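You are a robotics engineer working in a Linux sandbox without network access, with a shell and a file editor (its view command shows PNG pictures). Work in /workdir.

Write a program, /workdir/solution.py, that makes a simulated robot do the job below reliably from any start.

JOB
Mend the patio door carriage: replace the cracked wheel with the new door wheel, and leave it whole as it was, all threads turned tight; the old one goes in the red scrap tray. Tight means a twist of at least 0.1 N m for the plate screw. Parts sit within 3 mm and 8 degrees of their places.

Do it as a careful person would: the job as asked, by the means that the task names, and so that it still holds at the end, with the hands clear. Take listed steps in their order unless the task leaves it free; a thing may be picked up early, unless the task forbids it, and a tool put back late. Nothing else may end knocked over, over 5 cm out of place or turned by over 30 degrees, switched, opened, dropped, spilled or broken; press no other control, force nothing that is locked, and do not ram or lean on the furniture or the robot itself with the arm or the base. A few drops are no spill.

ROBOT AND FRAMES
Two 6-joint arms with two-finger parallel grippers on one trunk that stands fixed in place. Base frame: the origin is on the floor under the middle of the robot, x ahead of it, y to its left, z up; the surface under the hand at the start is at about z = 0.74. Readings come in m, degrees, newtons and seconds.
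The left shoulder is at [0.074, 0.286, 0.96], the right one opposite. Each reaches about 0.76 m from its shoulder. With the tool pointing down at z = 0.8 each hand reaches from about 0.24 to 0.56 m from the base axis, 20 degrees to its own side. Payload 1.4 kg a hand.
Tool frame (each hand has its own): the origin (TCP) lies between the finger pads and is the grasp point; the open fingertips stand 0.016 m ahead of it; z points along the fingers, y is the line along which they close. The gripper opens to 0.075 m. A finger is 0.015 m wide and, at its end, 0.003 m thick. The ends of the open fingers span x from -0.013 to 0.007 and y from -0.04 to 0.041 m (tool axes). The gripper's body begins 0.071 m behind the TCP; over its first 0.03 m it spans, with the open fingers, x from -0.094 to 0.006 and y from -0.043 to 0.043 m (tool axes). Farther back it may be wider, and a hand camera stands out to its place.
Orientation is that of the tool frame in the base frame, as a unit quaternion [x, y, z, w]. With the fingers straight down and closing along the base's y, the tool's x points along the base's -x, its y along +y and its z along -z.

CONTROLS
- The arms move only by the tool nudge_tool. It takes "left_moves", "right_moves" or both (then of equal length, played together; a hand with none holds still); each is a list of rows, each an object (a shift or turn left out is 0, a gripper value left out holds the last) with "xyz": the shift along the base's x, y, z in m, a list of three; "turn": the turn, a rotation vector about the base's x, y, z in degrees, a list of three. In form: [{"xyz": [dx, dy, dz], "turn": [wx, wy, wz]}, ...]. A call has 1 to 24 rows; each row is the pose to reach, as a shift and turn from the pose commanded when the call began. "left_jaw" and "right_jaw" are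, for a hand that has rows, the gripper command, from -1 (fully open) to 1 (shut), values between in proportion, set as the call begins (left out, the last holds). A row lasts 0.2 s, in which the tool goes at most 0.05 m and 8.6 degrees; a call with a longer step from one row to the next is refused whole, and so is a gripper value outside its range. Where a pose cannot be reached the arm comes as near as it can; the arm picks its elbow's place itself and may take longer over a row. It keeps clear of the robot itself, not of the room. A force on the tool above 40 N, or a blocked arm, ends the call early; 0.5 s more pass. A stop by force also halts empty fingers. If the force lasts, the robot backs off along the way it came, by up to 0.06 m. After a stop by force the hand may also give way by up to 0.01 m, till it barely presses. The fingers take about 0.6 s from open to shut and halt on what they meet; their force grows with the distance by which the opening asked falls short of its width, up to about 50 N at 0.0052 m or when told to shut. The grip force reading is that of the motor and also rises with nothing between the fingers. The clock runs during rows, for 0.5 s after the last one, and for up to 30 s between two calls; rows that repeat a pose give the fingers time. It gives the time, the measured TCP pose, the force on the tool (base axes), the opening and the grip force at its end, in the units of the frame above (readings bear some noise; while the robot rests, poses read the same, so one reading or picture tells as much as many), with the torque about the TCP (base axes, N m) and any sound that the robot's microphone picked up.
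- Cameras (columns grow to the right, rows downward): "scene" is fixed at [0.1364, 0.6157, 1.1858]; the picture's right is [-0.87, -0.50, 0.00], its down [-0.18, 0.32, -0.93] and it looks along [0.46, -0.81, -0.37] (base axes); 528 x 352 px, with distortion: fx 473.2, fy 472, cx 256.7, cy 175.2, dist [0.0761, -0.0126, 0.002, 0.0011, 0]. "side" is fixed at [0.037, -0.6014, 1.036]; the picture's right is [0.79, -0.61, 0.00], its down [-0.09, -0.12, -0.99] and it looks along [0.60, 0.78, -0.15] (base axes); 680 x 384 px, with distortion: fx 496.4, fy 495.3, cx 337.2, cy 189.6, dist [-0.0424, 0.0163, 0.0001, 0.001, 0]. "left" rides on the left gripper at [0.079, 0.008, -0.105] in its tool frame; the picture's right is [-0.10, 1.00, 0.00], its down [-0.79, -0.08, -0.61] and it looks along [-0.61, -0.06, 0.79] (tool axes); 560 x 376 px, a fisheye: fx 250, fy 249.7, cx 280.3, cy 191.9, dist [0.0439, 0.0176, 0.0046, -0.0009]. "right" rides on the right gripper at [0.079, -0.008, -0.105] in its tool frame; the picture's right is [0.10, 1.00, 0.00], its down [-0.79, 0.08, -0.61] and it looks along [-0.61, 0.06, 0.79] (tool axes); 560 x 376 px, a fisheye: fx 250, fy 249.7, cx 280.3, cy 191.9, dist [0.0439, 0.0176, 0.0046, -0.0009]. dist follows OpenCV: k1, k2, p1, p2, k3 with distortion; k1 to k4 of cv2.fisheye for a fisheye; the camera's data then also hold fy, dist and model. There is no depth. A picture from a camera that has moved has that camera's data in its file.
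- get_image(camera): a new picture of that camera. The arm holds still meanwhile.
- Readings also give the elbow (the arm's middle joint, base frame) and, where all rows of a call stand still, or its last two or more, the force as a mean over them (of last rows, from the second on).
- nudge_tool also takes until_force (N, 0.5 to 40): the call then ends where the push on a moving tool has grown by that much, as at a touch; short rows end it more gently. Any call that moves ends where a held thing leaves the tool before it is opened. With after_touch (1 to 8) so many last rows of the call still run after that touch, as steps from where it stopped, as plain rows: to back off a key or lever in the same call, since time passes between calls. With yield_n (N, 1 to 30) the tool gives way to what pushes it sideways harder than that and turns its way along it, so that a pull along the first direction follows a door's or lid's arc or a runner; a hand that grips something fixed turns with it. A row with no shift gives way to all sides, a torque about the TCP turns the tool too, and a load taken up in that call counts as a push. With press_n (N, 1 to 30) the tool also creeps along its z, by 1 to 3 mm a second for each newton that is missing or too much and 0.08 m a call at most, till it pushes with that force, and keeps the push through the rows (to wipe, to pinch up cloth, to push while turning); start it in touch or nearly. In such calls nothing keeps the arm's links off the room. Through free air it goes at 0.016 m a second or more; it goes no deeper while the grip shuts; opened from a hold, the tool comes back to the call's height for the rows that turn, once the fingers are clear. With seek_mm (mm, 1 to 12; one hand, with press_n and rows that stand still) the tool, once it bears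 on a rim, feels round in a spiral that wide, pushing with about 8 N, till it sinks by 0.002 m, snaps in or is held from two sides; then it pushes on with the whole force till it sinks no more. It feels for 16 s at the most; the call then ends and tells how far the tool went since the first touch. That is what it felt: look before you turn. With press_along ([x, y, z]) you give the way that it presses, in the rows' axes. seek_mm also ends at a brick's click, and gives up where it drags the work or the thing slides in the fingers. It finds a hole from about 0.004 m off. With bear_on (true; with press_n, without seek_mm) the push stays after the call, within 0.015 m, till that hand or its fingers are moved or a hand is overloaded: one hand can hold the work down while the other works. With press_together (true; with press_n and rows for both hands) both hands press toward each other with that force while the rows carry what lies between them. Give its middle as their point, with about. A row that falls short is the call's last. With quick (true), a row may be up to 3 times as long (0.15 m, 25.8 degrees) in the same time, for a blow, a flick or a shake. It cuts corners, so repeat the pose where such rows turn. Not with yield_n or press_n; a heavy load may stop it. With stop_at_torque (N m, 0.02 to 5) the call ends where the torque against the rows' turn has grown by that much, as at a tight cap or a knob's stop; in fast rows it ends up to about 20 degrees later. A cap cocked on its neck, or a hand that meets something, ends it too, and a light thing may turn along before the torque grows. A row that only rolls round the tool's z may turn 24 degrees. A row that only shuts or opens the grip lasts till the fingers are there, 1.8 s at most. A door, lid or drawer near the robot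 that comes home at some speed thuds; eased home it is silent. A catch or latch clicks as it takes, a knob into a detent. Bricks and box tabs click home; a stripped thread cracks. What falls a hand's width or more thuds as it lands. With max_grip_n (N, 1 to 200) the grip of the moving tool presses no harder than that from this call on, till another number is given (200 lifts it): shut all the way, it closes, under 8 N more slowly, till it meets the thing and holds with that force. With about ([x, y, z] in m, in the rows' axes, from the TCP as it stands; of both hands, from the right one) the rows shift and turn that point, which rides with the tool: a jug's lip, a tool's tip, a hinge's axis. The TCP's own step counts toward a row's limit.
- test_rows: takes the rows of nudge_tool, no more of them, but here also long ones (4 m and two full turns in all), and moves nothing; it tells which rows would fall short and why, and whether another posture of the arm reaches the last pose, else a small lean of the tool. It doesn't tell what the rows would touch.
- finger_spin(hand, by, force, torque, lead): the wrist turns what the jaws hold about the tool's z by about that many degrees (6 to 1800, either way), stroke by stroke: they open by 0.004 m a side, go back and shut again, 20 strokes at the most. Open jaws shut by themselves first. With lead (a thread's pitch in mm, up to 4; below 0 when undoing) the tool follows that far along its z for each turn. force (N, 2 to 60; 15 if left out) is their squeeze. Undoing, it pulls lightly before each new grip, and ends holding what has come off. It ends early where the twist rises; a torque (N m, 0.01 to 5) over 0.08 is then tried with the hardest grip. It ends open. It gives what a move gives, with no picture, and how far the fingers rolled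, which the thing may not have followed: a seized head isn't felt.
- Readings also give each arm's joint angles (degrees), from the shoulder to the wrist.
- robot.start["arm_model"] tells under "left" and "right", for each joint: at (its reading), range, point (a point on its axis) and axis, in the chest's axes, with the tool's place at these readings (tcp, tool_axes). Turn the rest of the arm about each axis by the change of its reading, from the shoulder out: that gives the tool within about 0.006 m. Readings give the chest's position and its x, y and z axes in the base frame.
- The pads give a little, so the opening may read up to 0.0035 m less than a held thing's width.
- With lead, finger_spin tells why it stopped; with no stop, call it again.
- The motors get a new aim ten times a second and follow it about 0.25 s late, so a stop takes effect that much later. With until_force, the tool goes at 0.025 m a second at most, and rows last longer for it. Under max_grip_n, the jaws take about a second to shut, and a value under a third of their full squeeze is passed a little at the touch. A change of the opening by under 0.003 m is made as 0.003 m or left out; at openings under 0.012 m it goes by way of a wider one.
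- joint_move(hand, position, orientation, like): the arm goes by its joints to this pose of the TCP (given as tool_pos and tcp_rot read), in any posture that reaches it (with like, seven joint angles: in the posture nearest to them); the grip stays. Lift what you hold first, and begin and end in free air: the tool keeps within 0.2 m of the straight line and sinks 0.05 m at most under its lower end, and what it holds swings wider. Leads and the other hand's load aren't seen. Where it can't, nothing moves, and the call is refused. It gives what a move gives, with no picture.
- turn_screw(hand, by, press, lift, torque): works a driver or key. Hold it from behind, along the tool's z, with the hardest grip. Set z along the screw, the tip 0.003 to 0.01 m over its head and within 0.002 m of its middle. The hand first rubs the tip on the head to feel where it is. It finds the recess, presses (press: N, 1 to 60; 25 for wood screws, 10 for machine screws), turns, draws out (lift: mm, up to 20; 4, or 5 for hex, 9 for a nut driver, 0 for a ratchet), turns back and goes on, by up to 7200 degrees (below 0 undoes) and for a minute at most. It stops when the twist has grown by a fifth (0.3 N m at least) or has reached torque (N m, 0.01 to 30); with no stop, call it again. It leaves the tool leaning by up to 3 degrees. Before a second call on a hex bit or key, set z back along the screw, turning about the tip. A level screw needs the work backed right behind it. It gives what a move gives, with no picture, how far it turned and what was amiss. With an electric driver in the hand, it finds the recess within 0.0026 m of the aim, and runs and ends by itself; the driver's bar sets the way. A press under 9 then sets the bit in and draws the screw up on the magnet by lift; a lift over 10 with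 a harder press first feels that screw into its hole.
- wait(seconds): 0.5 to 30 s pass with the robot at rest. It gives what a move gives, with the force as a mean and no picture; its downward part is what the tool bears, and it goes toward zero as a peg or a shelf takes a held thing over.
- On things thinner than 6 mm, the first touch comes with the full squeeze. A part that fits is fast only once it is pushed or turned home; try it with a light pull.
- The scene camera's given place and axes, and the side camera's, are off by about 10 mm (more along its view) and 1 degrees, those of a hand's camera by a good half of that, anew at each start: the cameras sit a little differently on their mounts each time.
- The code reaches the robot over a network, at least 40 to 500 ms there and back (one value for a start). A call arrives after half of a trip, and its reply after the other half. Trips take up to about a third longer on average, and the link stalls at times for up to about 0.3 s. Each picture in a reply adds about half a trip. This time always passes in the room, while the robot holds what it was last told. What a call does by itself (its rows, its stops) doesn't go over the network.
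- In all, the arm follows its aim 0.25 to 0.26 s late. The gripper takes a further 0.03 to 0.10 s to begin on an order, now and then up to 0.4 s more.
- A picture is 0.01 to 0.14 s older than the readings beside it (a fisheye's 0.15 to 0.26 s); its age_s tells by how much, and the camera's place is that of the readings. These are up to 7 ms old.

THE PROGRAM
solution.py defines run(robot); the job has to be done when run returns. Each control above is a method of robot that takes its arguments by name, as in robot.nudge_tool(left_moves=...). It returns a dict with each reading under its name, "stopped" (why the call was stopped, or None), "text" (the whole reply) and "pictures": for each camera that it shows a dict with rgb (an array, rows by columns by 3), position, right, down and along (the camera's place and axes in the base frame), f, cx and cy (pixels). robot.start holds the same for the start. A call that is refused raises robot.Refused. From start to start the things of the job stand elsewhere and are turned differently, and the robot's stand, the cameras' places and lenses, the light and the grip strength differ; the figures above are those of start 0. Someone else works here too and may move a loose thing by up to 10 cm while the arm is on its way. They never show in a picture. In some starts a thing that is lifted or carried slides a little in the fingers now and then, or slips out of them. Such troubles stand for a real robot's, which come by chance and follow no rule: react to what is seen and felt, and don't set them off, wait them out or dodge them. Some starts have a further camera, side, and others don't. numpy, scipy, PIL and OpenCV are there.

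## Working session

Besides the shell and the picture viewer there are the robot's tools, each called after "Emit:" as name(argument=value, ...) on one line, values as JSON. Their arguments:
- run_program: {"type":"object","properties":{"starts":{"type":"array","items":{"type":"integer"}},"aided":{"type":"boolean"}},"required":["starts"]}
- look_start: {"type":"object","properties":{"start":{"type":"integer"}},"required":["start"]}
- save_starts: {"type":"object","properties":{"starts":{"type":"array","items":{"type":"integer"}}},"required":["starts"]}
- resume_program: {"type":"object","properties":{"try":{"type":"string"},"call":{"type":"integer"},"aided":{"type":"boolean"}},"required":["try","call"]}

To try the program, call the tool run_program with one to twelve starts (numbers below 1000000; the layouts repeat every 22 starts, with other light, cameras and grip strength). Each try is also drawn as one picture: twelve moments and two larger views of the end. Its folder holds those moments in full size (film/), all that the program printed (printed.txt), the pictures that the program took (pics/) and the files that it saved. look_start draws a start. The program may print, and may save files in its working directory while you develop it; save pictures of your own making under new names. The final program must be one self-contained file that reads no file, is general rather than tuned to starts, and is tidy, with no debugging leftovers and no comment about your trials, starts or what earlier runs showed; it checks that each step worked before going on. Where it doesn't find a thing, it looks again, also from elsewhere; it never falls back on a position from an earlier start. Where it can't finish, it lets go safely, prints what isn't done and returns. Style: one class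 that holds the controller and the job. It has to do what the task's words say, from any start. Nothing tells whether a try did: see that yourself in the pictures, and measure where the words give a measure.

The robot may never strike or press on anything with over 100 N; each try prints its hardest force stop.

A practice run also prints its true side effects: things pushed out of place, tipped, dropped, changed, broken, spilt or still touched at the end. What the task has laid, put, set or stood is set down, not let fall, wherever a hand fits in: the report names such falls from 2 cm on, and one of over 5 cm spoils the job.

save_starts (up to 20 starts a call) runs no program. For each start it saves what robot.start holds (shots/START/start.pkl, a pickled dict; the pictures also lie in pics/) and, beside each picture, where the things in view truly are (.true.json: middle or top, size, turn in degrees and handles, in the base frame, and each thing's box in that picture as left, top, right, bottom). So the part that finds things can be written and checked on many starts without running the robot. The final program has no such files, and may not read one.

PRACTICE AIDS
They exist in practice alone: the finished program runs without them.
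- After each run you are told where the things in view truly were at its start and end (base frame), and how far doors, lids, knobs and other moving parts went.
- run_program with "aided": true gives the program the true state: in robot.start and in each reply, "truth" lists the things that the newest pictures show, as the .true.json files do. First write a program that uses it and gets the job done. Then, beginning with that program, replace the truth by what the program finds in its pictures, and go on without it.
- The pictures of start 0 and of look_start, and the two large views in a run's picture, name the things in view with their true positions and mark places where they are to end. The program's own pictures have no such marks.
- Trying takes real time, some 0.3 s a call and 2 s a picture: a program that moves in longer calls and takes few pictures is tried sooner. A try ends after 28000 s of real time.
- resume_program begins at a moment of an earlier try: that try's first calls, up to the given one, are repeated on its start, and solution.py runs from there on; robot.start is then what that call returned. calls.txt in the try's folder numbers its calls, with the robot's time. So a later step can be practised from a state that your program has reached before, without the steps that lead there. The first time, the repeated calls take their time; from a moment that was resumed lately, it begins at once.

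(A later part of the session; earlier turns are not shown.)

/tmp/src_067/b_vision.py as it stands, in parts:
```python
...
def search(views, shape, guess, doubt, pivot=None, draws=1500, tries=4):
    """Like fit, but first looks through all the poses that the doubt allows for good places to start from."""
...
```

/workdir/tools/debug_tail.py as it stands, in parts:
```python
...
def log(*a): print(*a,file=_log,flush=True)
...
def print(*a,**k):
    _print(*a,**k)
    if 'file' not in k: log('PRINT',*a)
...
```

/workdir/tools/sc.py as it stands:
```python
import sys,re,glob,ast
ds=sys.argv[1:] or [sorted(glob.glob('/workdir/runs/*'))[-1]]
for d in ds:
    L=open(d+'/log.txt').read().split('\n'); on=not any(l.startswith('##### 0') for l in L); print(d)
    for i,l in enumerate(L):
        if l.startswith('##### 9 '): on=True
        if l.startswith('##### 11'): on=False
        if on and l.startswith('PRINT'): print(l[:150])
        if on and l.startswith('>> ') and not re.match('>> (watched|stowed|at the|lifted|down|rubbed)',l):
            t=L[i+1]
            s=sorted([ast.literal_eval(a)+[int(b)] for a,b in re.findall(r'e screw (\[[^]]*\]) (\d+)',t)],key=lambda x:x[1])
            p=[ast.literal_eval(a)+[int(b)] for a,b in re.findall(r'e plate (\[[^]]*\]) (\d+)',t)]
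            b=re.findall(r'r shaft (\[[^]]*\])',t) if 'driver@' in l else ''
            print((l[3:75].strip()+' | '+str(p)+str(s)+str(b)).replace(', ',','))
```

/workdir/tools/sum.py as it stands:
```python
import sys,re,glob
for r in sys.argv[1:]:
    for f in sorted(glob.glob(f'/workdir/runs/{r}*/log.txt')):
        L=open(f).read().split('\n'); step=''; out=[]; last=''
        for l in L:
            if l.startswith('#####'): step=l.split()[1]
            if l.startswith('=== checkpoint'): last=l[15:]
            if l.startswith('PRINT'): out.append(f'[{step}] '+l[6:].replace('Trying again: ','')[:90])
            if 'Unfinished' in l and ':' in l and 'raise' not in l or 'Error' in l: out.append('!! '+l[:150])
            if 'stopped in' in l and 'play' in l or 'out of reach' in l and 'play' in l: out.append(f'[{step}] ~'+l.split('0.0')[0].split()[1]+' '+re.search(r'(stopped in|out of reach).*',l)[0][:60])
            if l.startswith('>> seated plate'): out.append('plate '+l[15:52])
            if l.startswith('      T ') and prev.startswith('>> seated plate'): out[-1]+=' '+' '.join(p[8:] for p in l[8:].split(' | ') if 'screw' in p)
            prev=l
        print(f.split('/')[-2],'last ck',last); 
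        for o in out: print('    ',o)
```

```bash
cd /workdir; python3 tools/sum.py 089; grep -h "stray?" runs/089*/log.txt | cut -c1-60 | awk '{printf "%s ;", $0} NR%2==0 {print ""}' | sed 's/>> stray?//g; s/  */ /g' | head -40; python3 tools/sc.py runs/089_start113 | head -60
```

```text
089_start110 last ck 13 call 434 clock 961.9 cpu 97
     [1] ~36 stopped in row 4 (left hand): the held thing left the tool; 
     [1] the bit missed the recess.
     [8] the spacer is not where it was.
     [8] the spacer is not where it was.
     plate  [-0.5, -0.2, 0.8, -0.0, -0.1, -0.1]  [0, 94, 46] 0 [0, -94, 46] 0
     [10] ~348 stopped in row 4 (left hand): the held thing left the tool; 
089_start111 last ck 13 call 382 clock 942.3 cpu 94
     [1] ~43 stopped in row 1 (left hand): the held thing left the tool; 
     plate  [-0.3, -0.0, 0.5, -0.2, -0.3, -0.1]  [0, 94, 46] 0 [0, -94, 46] 0
     [10] ~300 stopped in row 1 (left hand): the held thing left the tool; 
089_start112 last ck 13 call 410 clock 816.7 cpu 85
     [1] ~36 stopped in row 1 (left hand): the held thing left the tool; 
     plate  [-0.4, -0.2, 0.7, -0.1, -0.2, -0.1]  [0, 94, 46] 0 [0, -94, 46] 0
     [10] ~306 stopped in row 1 (left hand): the held thing left the tool; 
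089_start113 last ck 10 call 303 clock 630.7 cpu 73
     [1] ~36 stopped in row 1 (left hand): the held thing left the tool; 
     plate  [-0.2, -0.0, 0.4, -0.0, -0.2, -0.0]  [-150, 11, 4] 76 [0, -94, 46] 0
     [10] the bit missed the recess.
     [10] the bit missed the recess.
     [10] the bit missed the recess.
     [10] the bit missed the recess.
     [10] the bit missed the recess.
     [10] the bit missed the recess.
     [10] the screw didn't go all the way.
     [10] the bit missed the recess.
     [10] the bit missed the recess.
     [10] the bit missed the recess.
     [10] the bit missed the recess.
     [10] the bit missed the recess.
     [10] Unfinished: the bit missed the recess
     !! PRINT Unfinished: the bit missed the recess
089_start114 last ck 13 call 430 clock 945.9 cpu 102
     [6] ~188 stopped in row 4 (right hand): the held thing left the tool;
     [6] the cracked wheel slipped out of the fingers.
     [6] the cracked wheel is not where it was.
     plate  [-0.3, -0.1, 0.6, -0.1, -0.3, -0.1]  [0, 94, 46] 0 [0, -94, 46] 0
     [10] ~338 stopped in row 5 (left hand): the held thing left the tool; 
089_start115 last ck 13 call 376 clock 951.3 cpu 71
     plate  [-0.5, -0.2, 0.8, -0.0, 0.1, -0.1]   [0, 94, 46] 0 [0, -94, 46] 0
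     [10] ~290 stopped in row 1 (left hand): the held thing left the tool; 
089_start116 last ck 13 call 437 clock 971.8 cpu 91
     [1] ~40 stopped in row 1 (left hand): the held thing left the tool; 
     plate  [-0.4, -0.2, 0.7, -0.0, -0.0, -0.1]  [0, 94, 46] 0 [0, -94, 46] 0
     [10] ~338 stopped in row 1 (left hand): the held thing left the tool; 
089_start117 last ck 13 call 465 clock 944.7 cpu 96
     [1] ~36 stopped in row 1 (left hand): the held thing left the tool; 
     plate  [-0.5, 0.0, 0.7, -0.1, -0.1, -0.1]   [2, 96, 48] 42 [0, -94, 46] 0
     [10] ~364 stopped in row 4 (left hand): the held thing left the tool; 
089_start118 last ck 13 call 432 clock 915.4 cpu 96
     [8] the spacer is not where it was.
     plate  [-0.6, -0.1, 0.9, -0.1, -0.3, -0.0]  [0, 94, 46] 0 [0, -94, 46] 0
     [10] ~337 stopped in row 1 (left hand): the held thing left the tool; 
089_start119 last ck 13 call 386 clock 830.0 cpu 81
     plate  [-0.6, -0.2, 1.0, -0.2, -0.0, -0.1]  [0, 94, 46] 0 [0, -94, 46] 0
     [10] ~292 stopped in row 3 (left hand): the held thing left the tool; 
089_start120 last ck 13 call 533 clock 1184.0 cpu 114
     [8] the spacer is not where it was.
     plate  [-0.6, 0.1, 0.9, 0.0, -0.2, 0.1]   [-5, 91, 47] 0 [0, -94, 46] 0
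 0 0.72 0.72 [-0.1 0.4] ; 1 0.74 0.74 [-0.2 0.4] ;
 0 0.38 0.42 [-0.4 0.1] ; 1 0.47 0.49 [ 0.1 -0.1] ;
 0 0.59 0.61 [-0.1 0.2] ; 1 0.59 0.59 [-0.7 -0.1] ;
 0 0.59 0.58 [-0.5 0.5] ; 1 0.18 0.28 [-1.8 -2.5] ;
 1 0.22 0.26 [-1.6 -2.2] ; 1 0.2 0.25 [-1.5 -2.1] ;
 1 0.19 0.27 [-1.8 -2.4] ; 1 0.2 0.28 [-1.8 -2.5] ;
 1 0.22 0.27 [-1.5 -2.4] ; 1 0.16 0.29 [-1.8 -2.6] ;
 1 0.18 0.28 [-1.9 -2.4] ; 1 0.13 0.27 [-2. -2.2] ;
 1 0.13 0.26 [-1.9 -2.3] ; 1 0.18 0.27 [-2. -2.2] ;
 1 0.16 0.27 [-2. -2.3] ; 1 0.17 0.26 [-1.9 -2.1] ;
 1 0.13 0.28 [-2.1 -2.2] ; 1 0.14 0.27 [-2.1 -2.2] ;
 1 0.17 0.25 [-2. -2.1] ; 1 0.12 0.27 [-2.1 -2.2] ;
 1 0.12 0.27 [-2.1 -2.3] ; 1 0.12 0.27 [-2. -2.2] ;
 0 0.57 0.57 [-0.5 0. ] ; 1 0.6 0.6 [-0.2 -0.4] ;
 0 0.65 0.68 [-0.1 0.3] ; 1 0.69 0.72 [-0.3 0.2] ;
 0 0.61 0.59 [ 0. -0.] ; 1 0.71 0.71 [-0.1 0.3] ;
 0 0.55 0.56 [-0.4 -0.4] ; 1 0.16 0.37 [4.8 4.7] ;
 0 0.56 0.55 [-0.2 0.3] ; 1 0.58 0.61 [ 0.2 -0.4] ;
 0 0.56 0.56 [0.1 0.4] ; 1 0.57 0.59 [ 0. -0.3] ;
 0 0.62 0.63 [-0.2 -0.3] ; 1 0.62 0.63 [-0.1 0.1] ;
 0 0.54 0.53 [-0.6 -0.6] ; 1 0.3 0.5 [-2.5 -1.6] ;
 0 0.6 0.55 [-0.9 -0.1] ; 1 0.44 0.6 [-2.5 -2.2] ;
 0 0.53 0.51 [-0.2 -0.4] ; 1 0.68 0.67 [-0.6 -0.5] ;
runs/089_start113
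over the pin  plate@[-1.3,-0.3,49.3] | [[-1,0,58,0]][[0,-93,52,0],[0,95,52,0]]
seeking  plate@[-0.7,-0.5,42.3] | [[0,0,51,0]][[0,-94,46,0],[-150,12,4,75]]
unloaded  plate@[-0.6,-0.9,40.3] | [[0,0,49,0]][[0,-94,46,0],[-150,11,4,76]]
seated plate [-0.2,-0.0,0.4,-0.0,-0.2,-0.0] | [[0,0,48,0]][[0,-94,46,0],[-150,11,4,76]]
stray? 0 0.59 0.58 [-0.5  0.5] | [[0,0,48,0]][[0,-94,46,0],[-150,11,4,76]]
stray? 1 0.18 0.28 [-1.8 -2.5] | [[0,0,48,0]][[0,-94,46,0],[-150,11,4,76]]
pinched 0.051  driver@[-74.7,141.7,140.3] heard: click | [[0,0,48,0]][[0,-94,46,0],[-150,11,4,76]]['[-75,141,142]']
over the screw  driver@[-0.1,-93.2,57.1] | [[0,0,48,0]][[0,-94,46,0],[-150,11,4,76]]['[0,-93,58]']
set in  driver@[-0.8,-93.0,50.7] | [[0,0,48,0]][[0,-94,46,0],[-150,11,4,76]]['[0,-94,52]']
running [0.09,-0.09,0.02] [1.7,0.6,8.1]  driver@[-0.7,-93.3,50.2] | [[0,0,48,0]][[0,-94,45,0],[-150,11,4,76]]['[0,-94,51]']
running [0.05,-0.15,0.03] [1.0,0.3,8.1]  driver@[-0.7,-93.7,49.2] | [[0,0,48,0]][[0,-94,44,0],[-150,11,4,76]]['[0,-94,49]']
running [0.07,-0.17,0.01] [0.0,0.0,8.3]  driver@[-0.4,-93.5,47.8] | [[0,0,48,0]][[0,-94,43,0],[-150,11,4,76]]['[0,-94,48]']
running [0.09,-0.24,0.05] [1.1,0.8,7.1]  driver@[-0.7,-93.8,47.0] | [[0,0,48,0]][[0,-94,42,0],[-150,11,4,76]]['[0,-94,47]']
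running [0.04,-0.16,0.21] [0.3,-0.2,7.1]  driver@[-1.0,-94.3,45.9] | [[0,0,48,0]][[0,-94,42,0],[-150,11,4,76]]['[0,-94,47]']
eased [-1.2  0.7 -1.2] True False True  driver@[-1.2,-93.3,46.1] | [[0,0,48,0]][[0,-94,42,0],[-150,11,4,76]]['[0,-94,47]']
drawn 4 [0.03,0.01,0.01] [0.3,-0.2,-3.3]  driver@[-0.8,-93.3,52.6] | [[0,0,48,0]][[0,-94,42,0],[-150,11,4,76]]['[1,-93,53]']
off the screw  driver@[-0.8,-94.7,73.0] | [[0,0,48,0]][[0,-94,42,0],[-150,11,4,76]]['[1,-95,74]']
over the screw  driver@[0.1,94.3,58.3] | [[0,0,48,0]][[0,-94,42,0],[-150,11,4,76]]['[2,94,59]']
set in  driver@[-10.3,87.4,44.5] | [[0,0,48,0]][[0,-94,42,0],[-150,11,4,76]]['[-9,87,46]']
PRINT Trying again: the bit missed the recess.
stray? 1 0.22 0.26 [-1.6 -2.2] | [[0,0,48,0]][[0,-94,42,0],[-150,11,4,76]]
over the screw  driver@[-0.3,93.1,57.4] | [[0,0,48,0]][[0,-94,42,0],[-150,11,4,76]]['[1,93,59]']
set in  driver@[-5.4,89.2,44.7] | [[0,0,48,0]][[0,-94,42,0],[-150,11,4,76]]['[-5,89,46]']
PRINT Trying again: the bit missed the recess.
stray? 1 0.2 0.25 [-1.5 -2.1] | [[0,0,48,0]][[0,-94,42,0],[-150,11,4,76]]
over the screw  driver@[-0.6,93.6,57.8] | [[0,0,48,0]][[0,-94,42,0],[-150,11,4,76]]['[0,94,59]']
set in  driver@[-7.4,88.4,45.4] | [[0,0,48,0]][[0,-94,42,0],[-150,11,4,76]]['[-8,89,46]']
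PRINT Trying again: the bit missed the recess.
stray? 1 0.19 0.27 [-1.8 -2.4] | [[0,0,48,0]][[0,-94,42,0],[-150,11,4,76]]
over the screw  driver@[0.7,94.4,59.0] | [[0,0,48,0]][[0,-94,42,0],[-150,11,4,76]]['[1,95,59]']
set in  driver@[-3.0,90.5,45.1] | [[0,0,48,0]][[0,-94,42,0],[-150,11,4,76]]['[-2,91,46]']
PRINT Trying again: the bit missed the recess.
stray? 1 0.2 0.28 [-1.8 -2.5] | [[0,0,48,0]][[0,-94,42,0],[-150,11,4,76]]
over the screw  driver@[-0.1,94.0,58.9] | [[0,0,48,0]][[0,-94,42,0],[-150,11,4,76]]['[0,94,59]']
set in  driver@[-3.0,92.4,44.1] | [[0,0,48,0]][[0,-94,42,0],[-150,11,4,76]]['[-2,93,45]']
PRINT Trying again: the bit missed the recess.
stray? 1 0.22 0.27 [-1.5 -2.4] | [[0,0,48,0]][[0,-94,42,0],[-150,11,4,76]]
over the screw  driver@[0.1,94.9,57.7] | [[0,0,48,0]][[0,-94,42,0],[-150,11,4,76]]['[1,96,59]']
set in  driver@[-7.2,89.6,44.9] | [[0,0,48,0]][[0,-94,42,0],[-150,11,4,76]]['[-6,90,46]']
PRINT Trying again: the bit missed the recess.
stray? 1 0.16 0.29 [-1.8 -2.6] | [[0,0,48,0]][[0,-94,42,0],[-150,11,4,76]]
behind the screw  driver@[-8.0,81.2,60.0] | [[0,0,48,0]][[0,-94,42,0],[-150,11,4,76]]['[-8,81,60]']
sunk  driver@[-8.3,82.2,46.8] | [[0,0,48,0]][[0,-94,42,0],[-150,11,4,76]]['[-7,83,48]']
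shoved  driver@[1.6,92.3,48.5] | [[0,0,48,0]][[0,-94,42,0],[-150,11,4,76]]['[3,92,49]']
away  driver@[-10.7,80.3,72.5] | [[0,0,48,0]][[0,-94,42,0],[-150,11,4,76]]['[-10,81,73]']
stray? 1 0.18 0.28 [-1.9 -2.4] | [[0,0,48,0]][[0,-94,42,0],[-150,11,4,76]]
over the screw  driver@[0.8,93.9,58.9] | [[0,0,48,0]][[0,-94,42,0],[-150,11,4,76]]['[1,94,59]']
set in  driver@[-2.0,92.4,43.2] | [[0,0,48,0]][[0,-94,42,0],[-150,11,4,76]]['[-1,93,43]']
running [0.29,-0.66,0.04] [2.5,1.9,1.7]  driver@[-4.1,93.3,25.0] | [[-1,0,48,0]][[0,-94,42,0],[-150,11,4,76]]['[-1,94,25]']
running [0.3,-0.61,0.01] [3.0,2.2,1.7]  driver@[-4.1,93.6,24.9] | [[-1,0,48,0]][[0,-94,42,0],[-150,11,4,76]]['[-1,94,25]']
running [0.32,-0.68,0.05] [3.6,2.5,1.4]  driver@[-4.1,93.6,24.8] | [[-1,0,48,0]][[0,-94,42,0],[-150,11,4,76]]['[-1,94,24]']
running [0.31,-0.67,0.04] [2.7,2.2,0.8]  driver@[-4.2,93.4,24.7] | [[-1,0,48,0]][[0,-94,42,0],[-150,11,4,76]]['[-1,94,24]']
running [0.31,-0.68,0.02] [4.3,2.4,0.3]  driver@[-4.3,93.4,24.6] | [[-1,0,48,0]][[-1,-94,42,0],[-150,11,4,76]]['[-1,94,24]']
running [0.33,-0.64,-0.01] [3.3,2.8,1.7]  driver@[-4.3,93.4,24.5] | [[-1,0,48,0]][[0,-94,42,0],[-150,11,4,76]]['[-1,94,24]']
eased [ -0.5   0.4 -25.6] False True False  driver@[-0.5,94.4,21.7] | [[-1,0,48,0]][[0,-94,42,0],[-150,11,4,76]]['[-1,94,22]']
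drawn 4 [-0.01,-0.01,0.01] [0.6,0.7,-3.5]  driver@[-0.9,92.7,26.6] | [[-1,0,48,0]][[0,-94,42,0],[-150,11,4,76]]['[-1,94,28]']
off the screw  driver@[-0.5,94.8,73.9] | [[-1,0,48,0]][[0,-94,42,0],[-150,11,4,76]]['[1,94,75]']
PRINT Trying again: the screw didn't go all the way.
stray? 1 0.13 0.27 [-2.  -2.2] | [[-1,0,48,0]][[0,-94,42,0],[-150,11,4,76]]Exception ignored on flushing sys.stdout:
BrokenPipeError: [Errno 32] Broken pipe
```

```bash
cd /workdir; python3 - <<'EOF'
import glob,re,ast
for f in sorted(glob.glob('runs/0[58][89]_*/log.txt')+glob.glob('runs/066*/log.txt')):
    L=open(f).read().split('\n')
    ks=[k for k,l in enumerate(L) if l.startswith('>> over the pin') and 'plate@' in l]
    for k in ks[:1]:
        hs=[l for l in L[:k] if l.startswith('heads')][-2:]
        def tr(t):
            s=sorted([ast.literal_eval(a)+[int(b)] for a,b in re.findall(r'e screw (\[[^]]*\]) (\d+)',t)],key=lambda x:x[1])
            p=[ast.literal_eval(a)+[int(b)] for a,b in re.findall(r'e plate (\[[^]]*\]) (\d+)',t)]
            return p,s
        seek=[j for j in range(k,len(L)) if L[j].startswith('>> seeking') and 'plate@' in L[j]]
        p,s=tr(L[seek[-1]+1]) if seek else ([],[])
        bad=any(abs(x[0])>2 or abs(abs(x[1])-94)>2 or x[3]>10 for x in s)
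        print((' '.join(map(str,['BAD' if bad else 'ok ',f[5:8],f[14:-8],re.sub(r'np.float64','',hs[-1][6:]) if hs else '',re.search(r'@(\[[^]]*\])',L[k])[1],tr(L[k+1]),len(seek),re.search(r'@(\[[^]]*\])',L[seek[-1]])[1] if seek else '',s if bad else '']))).replace(', ',','))
EOF
for s in 112 118; do grep -A1 "off the screw" runs/089_start$s/log.txt | tail -1 | grep -o "e screw[^|]*"; done; python3 tools/sc.py runs/089_start117 | grep -v running | head -24;  python3 tools/sc.py runs/089_start120 | grep -v running | head -24
```

```text
ok  058 44  [-0.5,0.0,49.8] ([[0,0,59,0]],[[1,-94,53,0],[0,94,53,0]]) 1 [-1.1,-0.5,38.7] 
ok  058 45  [0.2,0.4,50.2] ([[0,1,59,0]],[[2,-92,53,0],[1,96,53,0]]) 1 [0.3,-0.2,38.8] 
ok  058 46  [0.5,-0.5,49.0] ([[1,-1,59,0]],[[1,-94,53,0],[2,93,53,0]]) 1 [-0.6,-0.4,37.7] 
BAD 058 47  [0.9,-0.0,50.6] ([[1,0,60,0]],[[2,-92,54,0],[2,96,53,0]]) 3 [0.3,0.2,42.4] [[5,-90,47,0],[6,98,47,1]]
ok  058 48  [-0.4,0.4,49.0] ([[0,0,58,0]],[[1,-93,53,0],[0,95,52,0]]) 1 [-0.5,-0.1,38.9] 
ok  058 49  [0.5,-0.7,50.0] ([[0,0,59,0]],[[1,-93,53,0],[1,94,53,0]]) 1 [-1.2,-0.5,38.5] 
ok  058 50  [0.6,0.1,49.1] ([[1,-1,58,0]],[[2,-94,52,0],[2,95,52,0]]) 1 [-1.1,-0.4,38.9] 
BAD 058 51  [0.2,-0.1,49.8] ([[1,0,59,0]],[[2,-93,53,0],[2,95,53,0]]) 1 [-0.3,-0.7,39.7] [[5,-91,47,0],[0,94,46,0]]
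ok  058 52  [0.1,-0.1,50.2] ([[0,1,59,0]],[[1,-94,53,0],[1,95,53,0]]) 1 [-0.7,-0.1,39.9] 
ok  058 53  [-0.5,-0.3,49.3] ([[1,-1,59,0]],[[1,-94,52,0],[0,93,53,0]]) 1 [-0.5,-0.4,39.0] 
ok  058 54  [-0.2,0.2,51.1] ([[0,0,60,0]],[[1,-92,54,0],[1,95,55,0]]) 1 [-0.8,-0.4,38.9] 
ok  066 55 [(0.68,[0.8,0.4]),(0.6,[0.9,0.4])] [-0.9,-0.8,50.3] ([[-1,-1,59,0]],[[0,-95,53,0],[0,94,53,0]]) 1 [-0.3,0.2,39.4] 
ok  066 56 [(0.58,[0.9,0.6]),(0.55,[0.9,0.4])] [-0.8,0.1,50.6] ([[0,-1,59,0]],[[1,-94,53,0],[1,94,53,0]]) 1 [-0.7,-0.3,40.0] 
ok  066 57 [(0.63,[0.5,0.6]),(0.6,[0.3,0.4])] [-1.0,-0.9,49.1] ([[0,-2,58,0]],[[0,-95,52,0],[0,93,52,0]]) 1 [-0.9,0.1,39.0] 
ok  066 58 [(0.76,[0.8,-0.2]),(0.65,[0.7,0.1])] [-0.4,-0.1,51.3] ([[0,0,60,0]],[[1,-94,54,0],[1,94,54,0]]) 1 [-1.4,0.3,38.9] 
ok  066 60 [(0.68,[-0.2,-0.1]),(0.73,[-0.4,-0.2])] [0.3,0.6,51.0] ([[1,1,60,0]],[[1,-93,53,0],[0,95,54,0]]) 1 [-0.3,-0.6,38.6] 
ok  066 61 [(0.58,[0.8,0.7]),(0.6,[0.8,0.5])] [0.4,-0.2,51.7] ([[0,0,61,0]],[[1,-93,55,0],[1,95,56,0]]) 5 [-1.1,0.3,37.9] 
ok  066 62 [(0.79,[0.7,-0.4]),(0.67,[0.9,-0.3])] [-0.6,0.3,50.0] ([[0,0,59,0]],[[0,-95,53,0],[1,93,53,0]]) 1 [-0.7,0.4,38.2] 
ok  066 63 [(0.54,[0.1,0.4]),(0.61,[0.4,0.2])] [-0.2,0.3,50.4] ([[0,0,60,0]],[[1,-93,54,0],[0,94,54,0]]) 1 [-0.4,-0.2,38.5] 
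BAD 066 64 [(0.53,[1.0,0.5]),(0.5,[0.8,0.4])] [-1.1,-0.8,47.5] ([[0,-2,57,0]],[[1,-95,51,0],[2,93,51,0]]) 1 [-1.4,-0.2,38.2] [[0,-94,46,0],[3,89,49,65]]
ok  066 65 [(0.61,[0.7,0.6]),(0.58,[1.1,0.6])] [-1.0,-0.3,50.0] ([[-1,0,59,0]],[[0,-93,53,0],[0,95,53,0]]) 1 [-0.7,-0.1,38.5] 
ok  089 110 [(0.71,[0.8,0.7]),(0.62,[0.9,0.5])] [-0.4,-0.4,49.2] ([[-1,0,59,0]],[[0,-93,53,0],[0,95,52,0]]) 1 [-0.7,-0.5,41.1] 
ok  089 111 [(0.65,[0.1,0.0]),(0.59,[-0.1,-0.1])] [0.0,0.6,50.4] ([[1,0,60,0]],[[1,-94,54,0],[1,94,54,0]]) 1 [-0.9,0.3,41.0] 
ok  089 112 [(0.83,[0.8,0.7]),(0.75,[-0.1,0.0])] [-0.2,-0.3,49.3] ([[0,-1,58,0]],[[1,-94,52,0],[0,93,52,0]]) 1 [-0.8,-0.8,40.5] 
BAD 089 113 [(0.66,[0.8,0.6]),(0.57,[0.7,0.5])] [-1.3,-0.3,49.3] ([[-1,0,58,0]],[[0,-93,52,0],[0,95,52,0]]) 1 [-0.7,-0.5,42.3] [[0,-94,46,0],[-150,12,4,75]]
ok  089 114 [(0.58,[0.6,0.7]),(0.61,[0.5,0.6])] [-0.3,-0.2,51.4] ([[0,-1,60,0]],[[1,-94,54,0],[1,94,54,0]]) 1 [-0.2,-0.4,41.0] 
ok  089 115 [(0.74,[0.8,0.7]),(0.6,[0.6,0.7])] [-0.3,-0.6,50.6] ([[0,-1,60,0]],[[1,-94,54,0],[1,94,54,0]]) 1 [-1.0,-0.8,40.3] 
ok  089 116 [(0.74,[0.5,-0.1]),(0.64,[0.7,0.1])] [-1.6,-0.3,51.0] ([[-1,-1,60,0]],[[-1,-95,54,0],[0,93,54,0]]) 1 [-0.6,-0.3,39.5] 
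BAD 089 117 [(0.71,[0.4,-0.3]),(0.66,[0.5,-0.1])] [-1.2,0.1,48.4] ([[0,0,57,0]],[[0,-94,51,0],[0,94,51,0]]) 1 [-1.1,-0.2,40.3] [[0,-94,46,0],[2,97,49,42]]
ok  089 118 [(0.65,[0.8,-0.2]),(0.68,[-0.5,-0.4])] [-0.4,-0.1,49.7] ([[0,0,59,0]],[[1,-95,53,0],[0,93,52,0]]) 1 [-1.2,0.3,39.1] 
ok  089 119 [(0.62,[0.9,0.5]),(0.62,[0.9,0.7])] [-1.4,-1.3,49.9] ([[-1,-2,59,0]],[[0,-95,53,0],[0,93,53,0]]) 1 [-1.1,-0.1,39.8] 
BAD 089 120 [(0.71,[0.9,0.1]),(0.6,[0.9,0.1])] [-1.2,-0.6,49.8] ([[-1,0,58,0]],[[0,-94,53,0],[0,94,52,0]]) 2 [-1.1,0.4,40.4] [[0,-94,46,0],[-5,91,47,1]]
e screw [0, 94, 42] 0 
e screw [0, -94, 42] 0 
e screw [0, 94, 42] 0 
e screw [0, -94, 42] 0 
runs/089_start117
over the pin  plate@[-1.2,0.1,48.4] | [[0,0,57,0]][[0,-94,51,0],[0,94,51,0]]
seeking  plate@[-1.1,-0.2,40.3] | [[0,0,49,0]][[0,-94,46,0],[2,97,49,42]]
unloaded  plate@[-1.0,-0.8,39.0] | [[0,0,48,0]][[0,-94,46,0],[2,96,48,42]]
seated plate [-0.5,0.0,0.7,-0.1,-0.1,-0.1] | [[0,0,48,0]][[0,-94,46,0],[2,96,48,42]]
stray? 0 0.55 0.56 [-0.4 -0.4] | [[0,0,48,0]][[0,-94,46,0],[2,96,48,42]]
stray? 1 0.16 0.37 [4.8 4.7] | [[0,0,48,0]][[0,-94,46,0],[2,96,48,42]]
behind the screw  driver@[13.8,107.9,60.9] | [[0,0,48,0]][[0,-94,46,0],[2,96,48,42]]['[14,108,61]']
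sunk  driver@[13.1,107.0,45.8] | [[0,0,48,0]][[0,-94,46,0],[2,96,48,42]]['[14,107,46]']
shoved  driver@[4.8,100.0,48.3] | [[0,0,48,0]][[0,-94,46,0],[0,94,46,0]]['[4,101,48]']
shoved  driver@[4.9,99.7,48.1] | [[0,0,48,0]][[0,-94,46,0],[0,94,46,0]]['[5,101,48]']
shoved  driver@[3.6,98.5,50.1] | [[0,0,48,0]][[0,-94,46,0],[0,94,46,0]]['[4,100,50]']
away  driver@[13.8,106.2,76.5] | [[0,0,48,0]][[0,-94,46,0],[0,94,46,0]]['[14,106,77]']
stray? 0 0.56 0.55 [-0.2  0.3] | [[0,0,48,0]][[0,-94,46,0],[0,94,46,0]]
stray? 1 0.58 0.61 [ 0.2 -0.4] | [[0,0,48,0]][[0,-94,46,0],[0,94,46,0]]
pinched 0.0516  driver@[-31.7,216.9,141.7] heard: click stopped in row | [[0,0,48,0]][[0,-94,46,0],[0,94,46,0]]['[-31,217,142]']
over the screw  driver@[0.1,-94.8,56.6] | [[0,0,48,0]][[0,-94,46,0],[0,94,46,0]]['[0,-95,57]']
set in  driver@[-0.8,-93.3,50.7] | [[0,0,48,0]][[0,-94,46,0],[0,94,46,0]]['[0,-94,51]']
eased [-0.2 -0.3 -1.2] True False True  driver@[-0.2,-94.3,46.1] | [[0,0,48,0]][[0,-94,42,0],[0,94,46,0]]['[0,-94,47]']
drawn 4 [0.0,0.02,0.03] [0.1,-0.2,-2.8]  driver@[-1.0,-94.1,53.0] | [[0,0,48,0]][[0,-94,42,0],[0,94,46,0]]['[0,-96,53]']
off the screw  driver@[-0.1,-93.8,76.4] | [[0,0,48,0]][[0,-94,42,0],[0,94,46,0]]['[1,-96,77]']
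over the screw  driver@[0.9,94.2,57.1] | [[0,0,48,0]][[0,-94,42,0],[0,94,46,0]]['[1,94,58]']
set in  driver@[0.3,94.0,51.2] | [[0,0,48,0]][[0,-94,42,0],[0,94,46,0]]['[0,94,51]']
eased [ 0.3 -0.5 -1.5] True False True  driver@[0.3,93.5,45.8] | [[-1,0,48,0]][[0,-94,42,0],[0,94,42,0]]['[0,94,47]']
runs/089_start120
over the pin  plate@[-1.2,-0.6,49.8] | [[-1,0,58,0]][[0,-94,53,0],[0,94,52,0]]
seeking  plate@[-1.1,0.7,42.8] | [[-1,0,52,1]][[0,-94,46,0],[-5,91,47,1]]
seeking  plate@[-1.1,0.4,40.4] | [[-1,0,50,1]][[0,-94,46,0],[-5,91,47,1]]
unloaded  plate@[-1.0,0.4,40.6] | [[-1,0,50,1]][[0,-94,46,0],[-5,91,47,1]]
seated plate [-0.6,0.1,0.9,0.0,-0.2,0.1] | [[-1,0,48,0]][[0,-94,46,0],[-5,91,47,0]]
stray? 0 0.54 0.53 [-0.6 -0.6] | [[-1,0,48,0]][[0,-94,46,0],[-5,91,47,0]]
stray? 1 0.3 0.5 [-2.5 -1.6] | [[-1,0,48,0]][[0,-94,46,0],[-5,91,47,0]]
behind the screw  driver@[-13.2,86.7,59.1] | [[-1,0,48,0]][[0,-94,46,0],[-5,91,47,0]]['[-13,87,60]']
sunk  driver@[-13.5,86.3,46.3] | [[-1,0,48,0]][[0,-94,46,0],[-5,91,47,0]]['[-13,86,47]']
shoved  driver@[-8.8,86.9,46.2] | [[0,1,48,0]][[0,-94,46,0],[-4,91,47,1]]['[-10,85,47]']
shoved  driver@[-1.8,87.2,47.1] | [[0,1,48,0]][[0,-94,46,0],[-2,91,47,1]]['[-5,84,49]']
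away  driver@[-11.2,85.3,77.8] | [[0,1,48,0]][[0,-94,46,0],[-3,92,47,0]]['[-15,83,79]']
stray? 0 0.6 0.55 [-0.9 -0.1] | [[0,1,48,0]][[0,-94,46,0],[-3,92,47,0]]
stray? 1 0.44 0.6 [-2.5 -2.2] | [[0,1,48,0]][[0,-94,46,0],[-3,92,47,0]]
behind the screw  driver@[-11.6,84.2,61.3] | [[0,1,48,0]][[0,-94,46,0],[-3,92,47,0]]['[-11,85,62]']
sunk  driver@[-10.4,83.5,46.1] | [[0,1,48,0]][[0,-94,46,0],[-3,92,47,0]]['[-10,85,46]']
shoved  driver@[-3.5,86.2,45.3] | [[0,1,48,0]][[0,-94,46,0],[0,94,46,1]]['[-4,83,46]']
shoved  driver@[2.0,90.0,47.0] | [[0,1,48,0]][[0,-94,46,0],[0,94,46,0]]['[2,87,48]']
away  driver@[-9.1,84.1,80.2] | [[0,1,48,0]][[0,-94,46,0],[0,94,46,0]]['[-10,84,81]']
stray? 0 0.53 0.51 [-0.2 -0.4] | [[0,1,48,0]][[0,-94,46,0],[0,94,46,0]]
stray? 1 0.68 0.67 [-0.6 -0.5] | [[0,1,48,0]][[0,-94,46,0],[0,94,46,0]]
pinched 0.0511  driver@[-156.3,201.6,141.1] heard: click | [[0,1,48,0]][[0,-94,46,0],[0,94,46,0]]['[-156,203,139]']
over the screw  driver@[0.4,-93.4,57.7] | [[0,1,48,0]][[0,-94,46,0],[0,94,46,0]]['[0,-93,58]']
```

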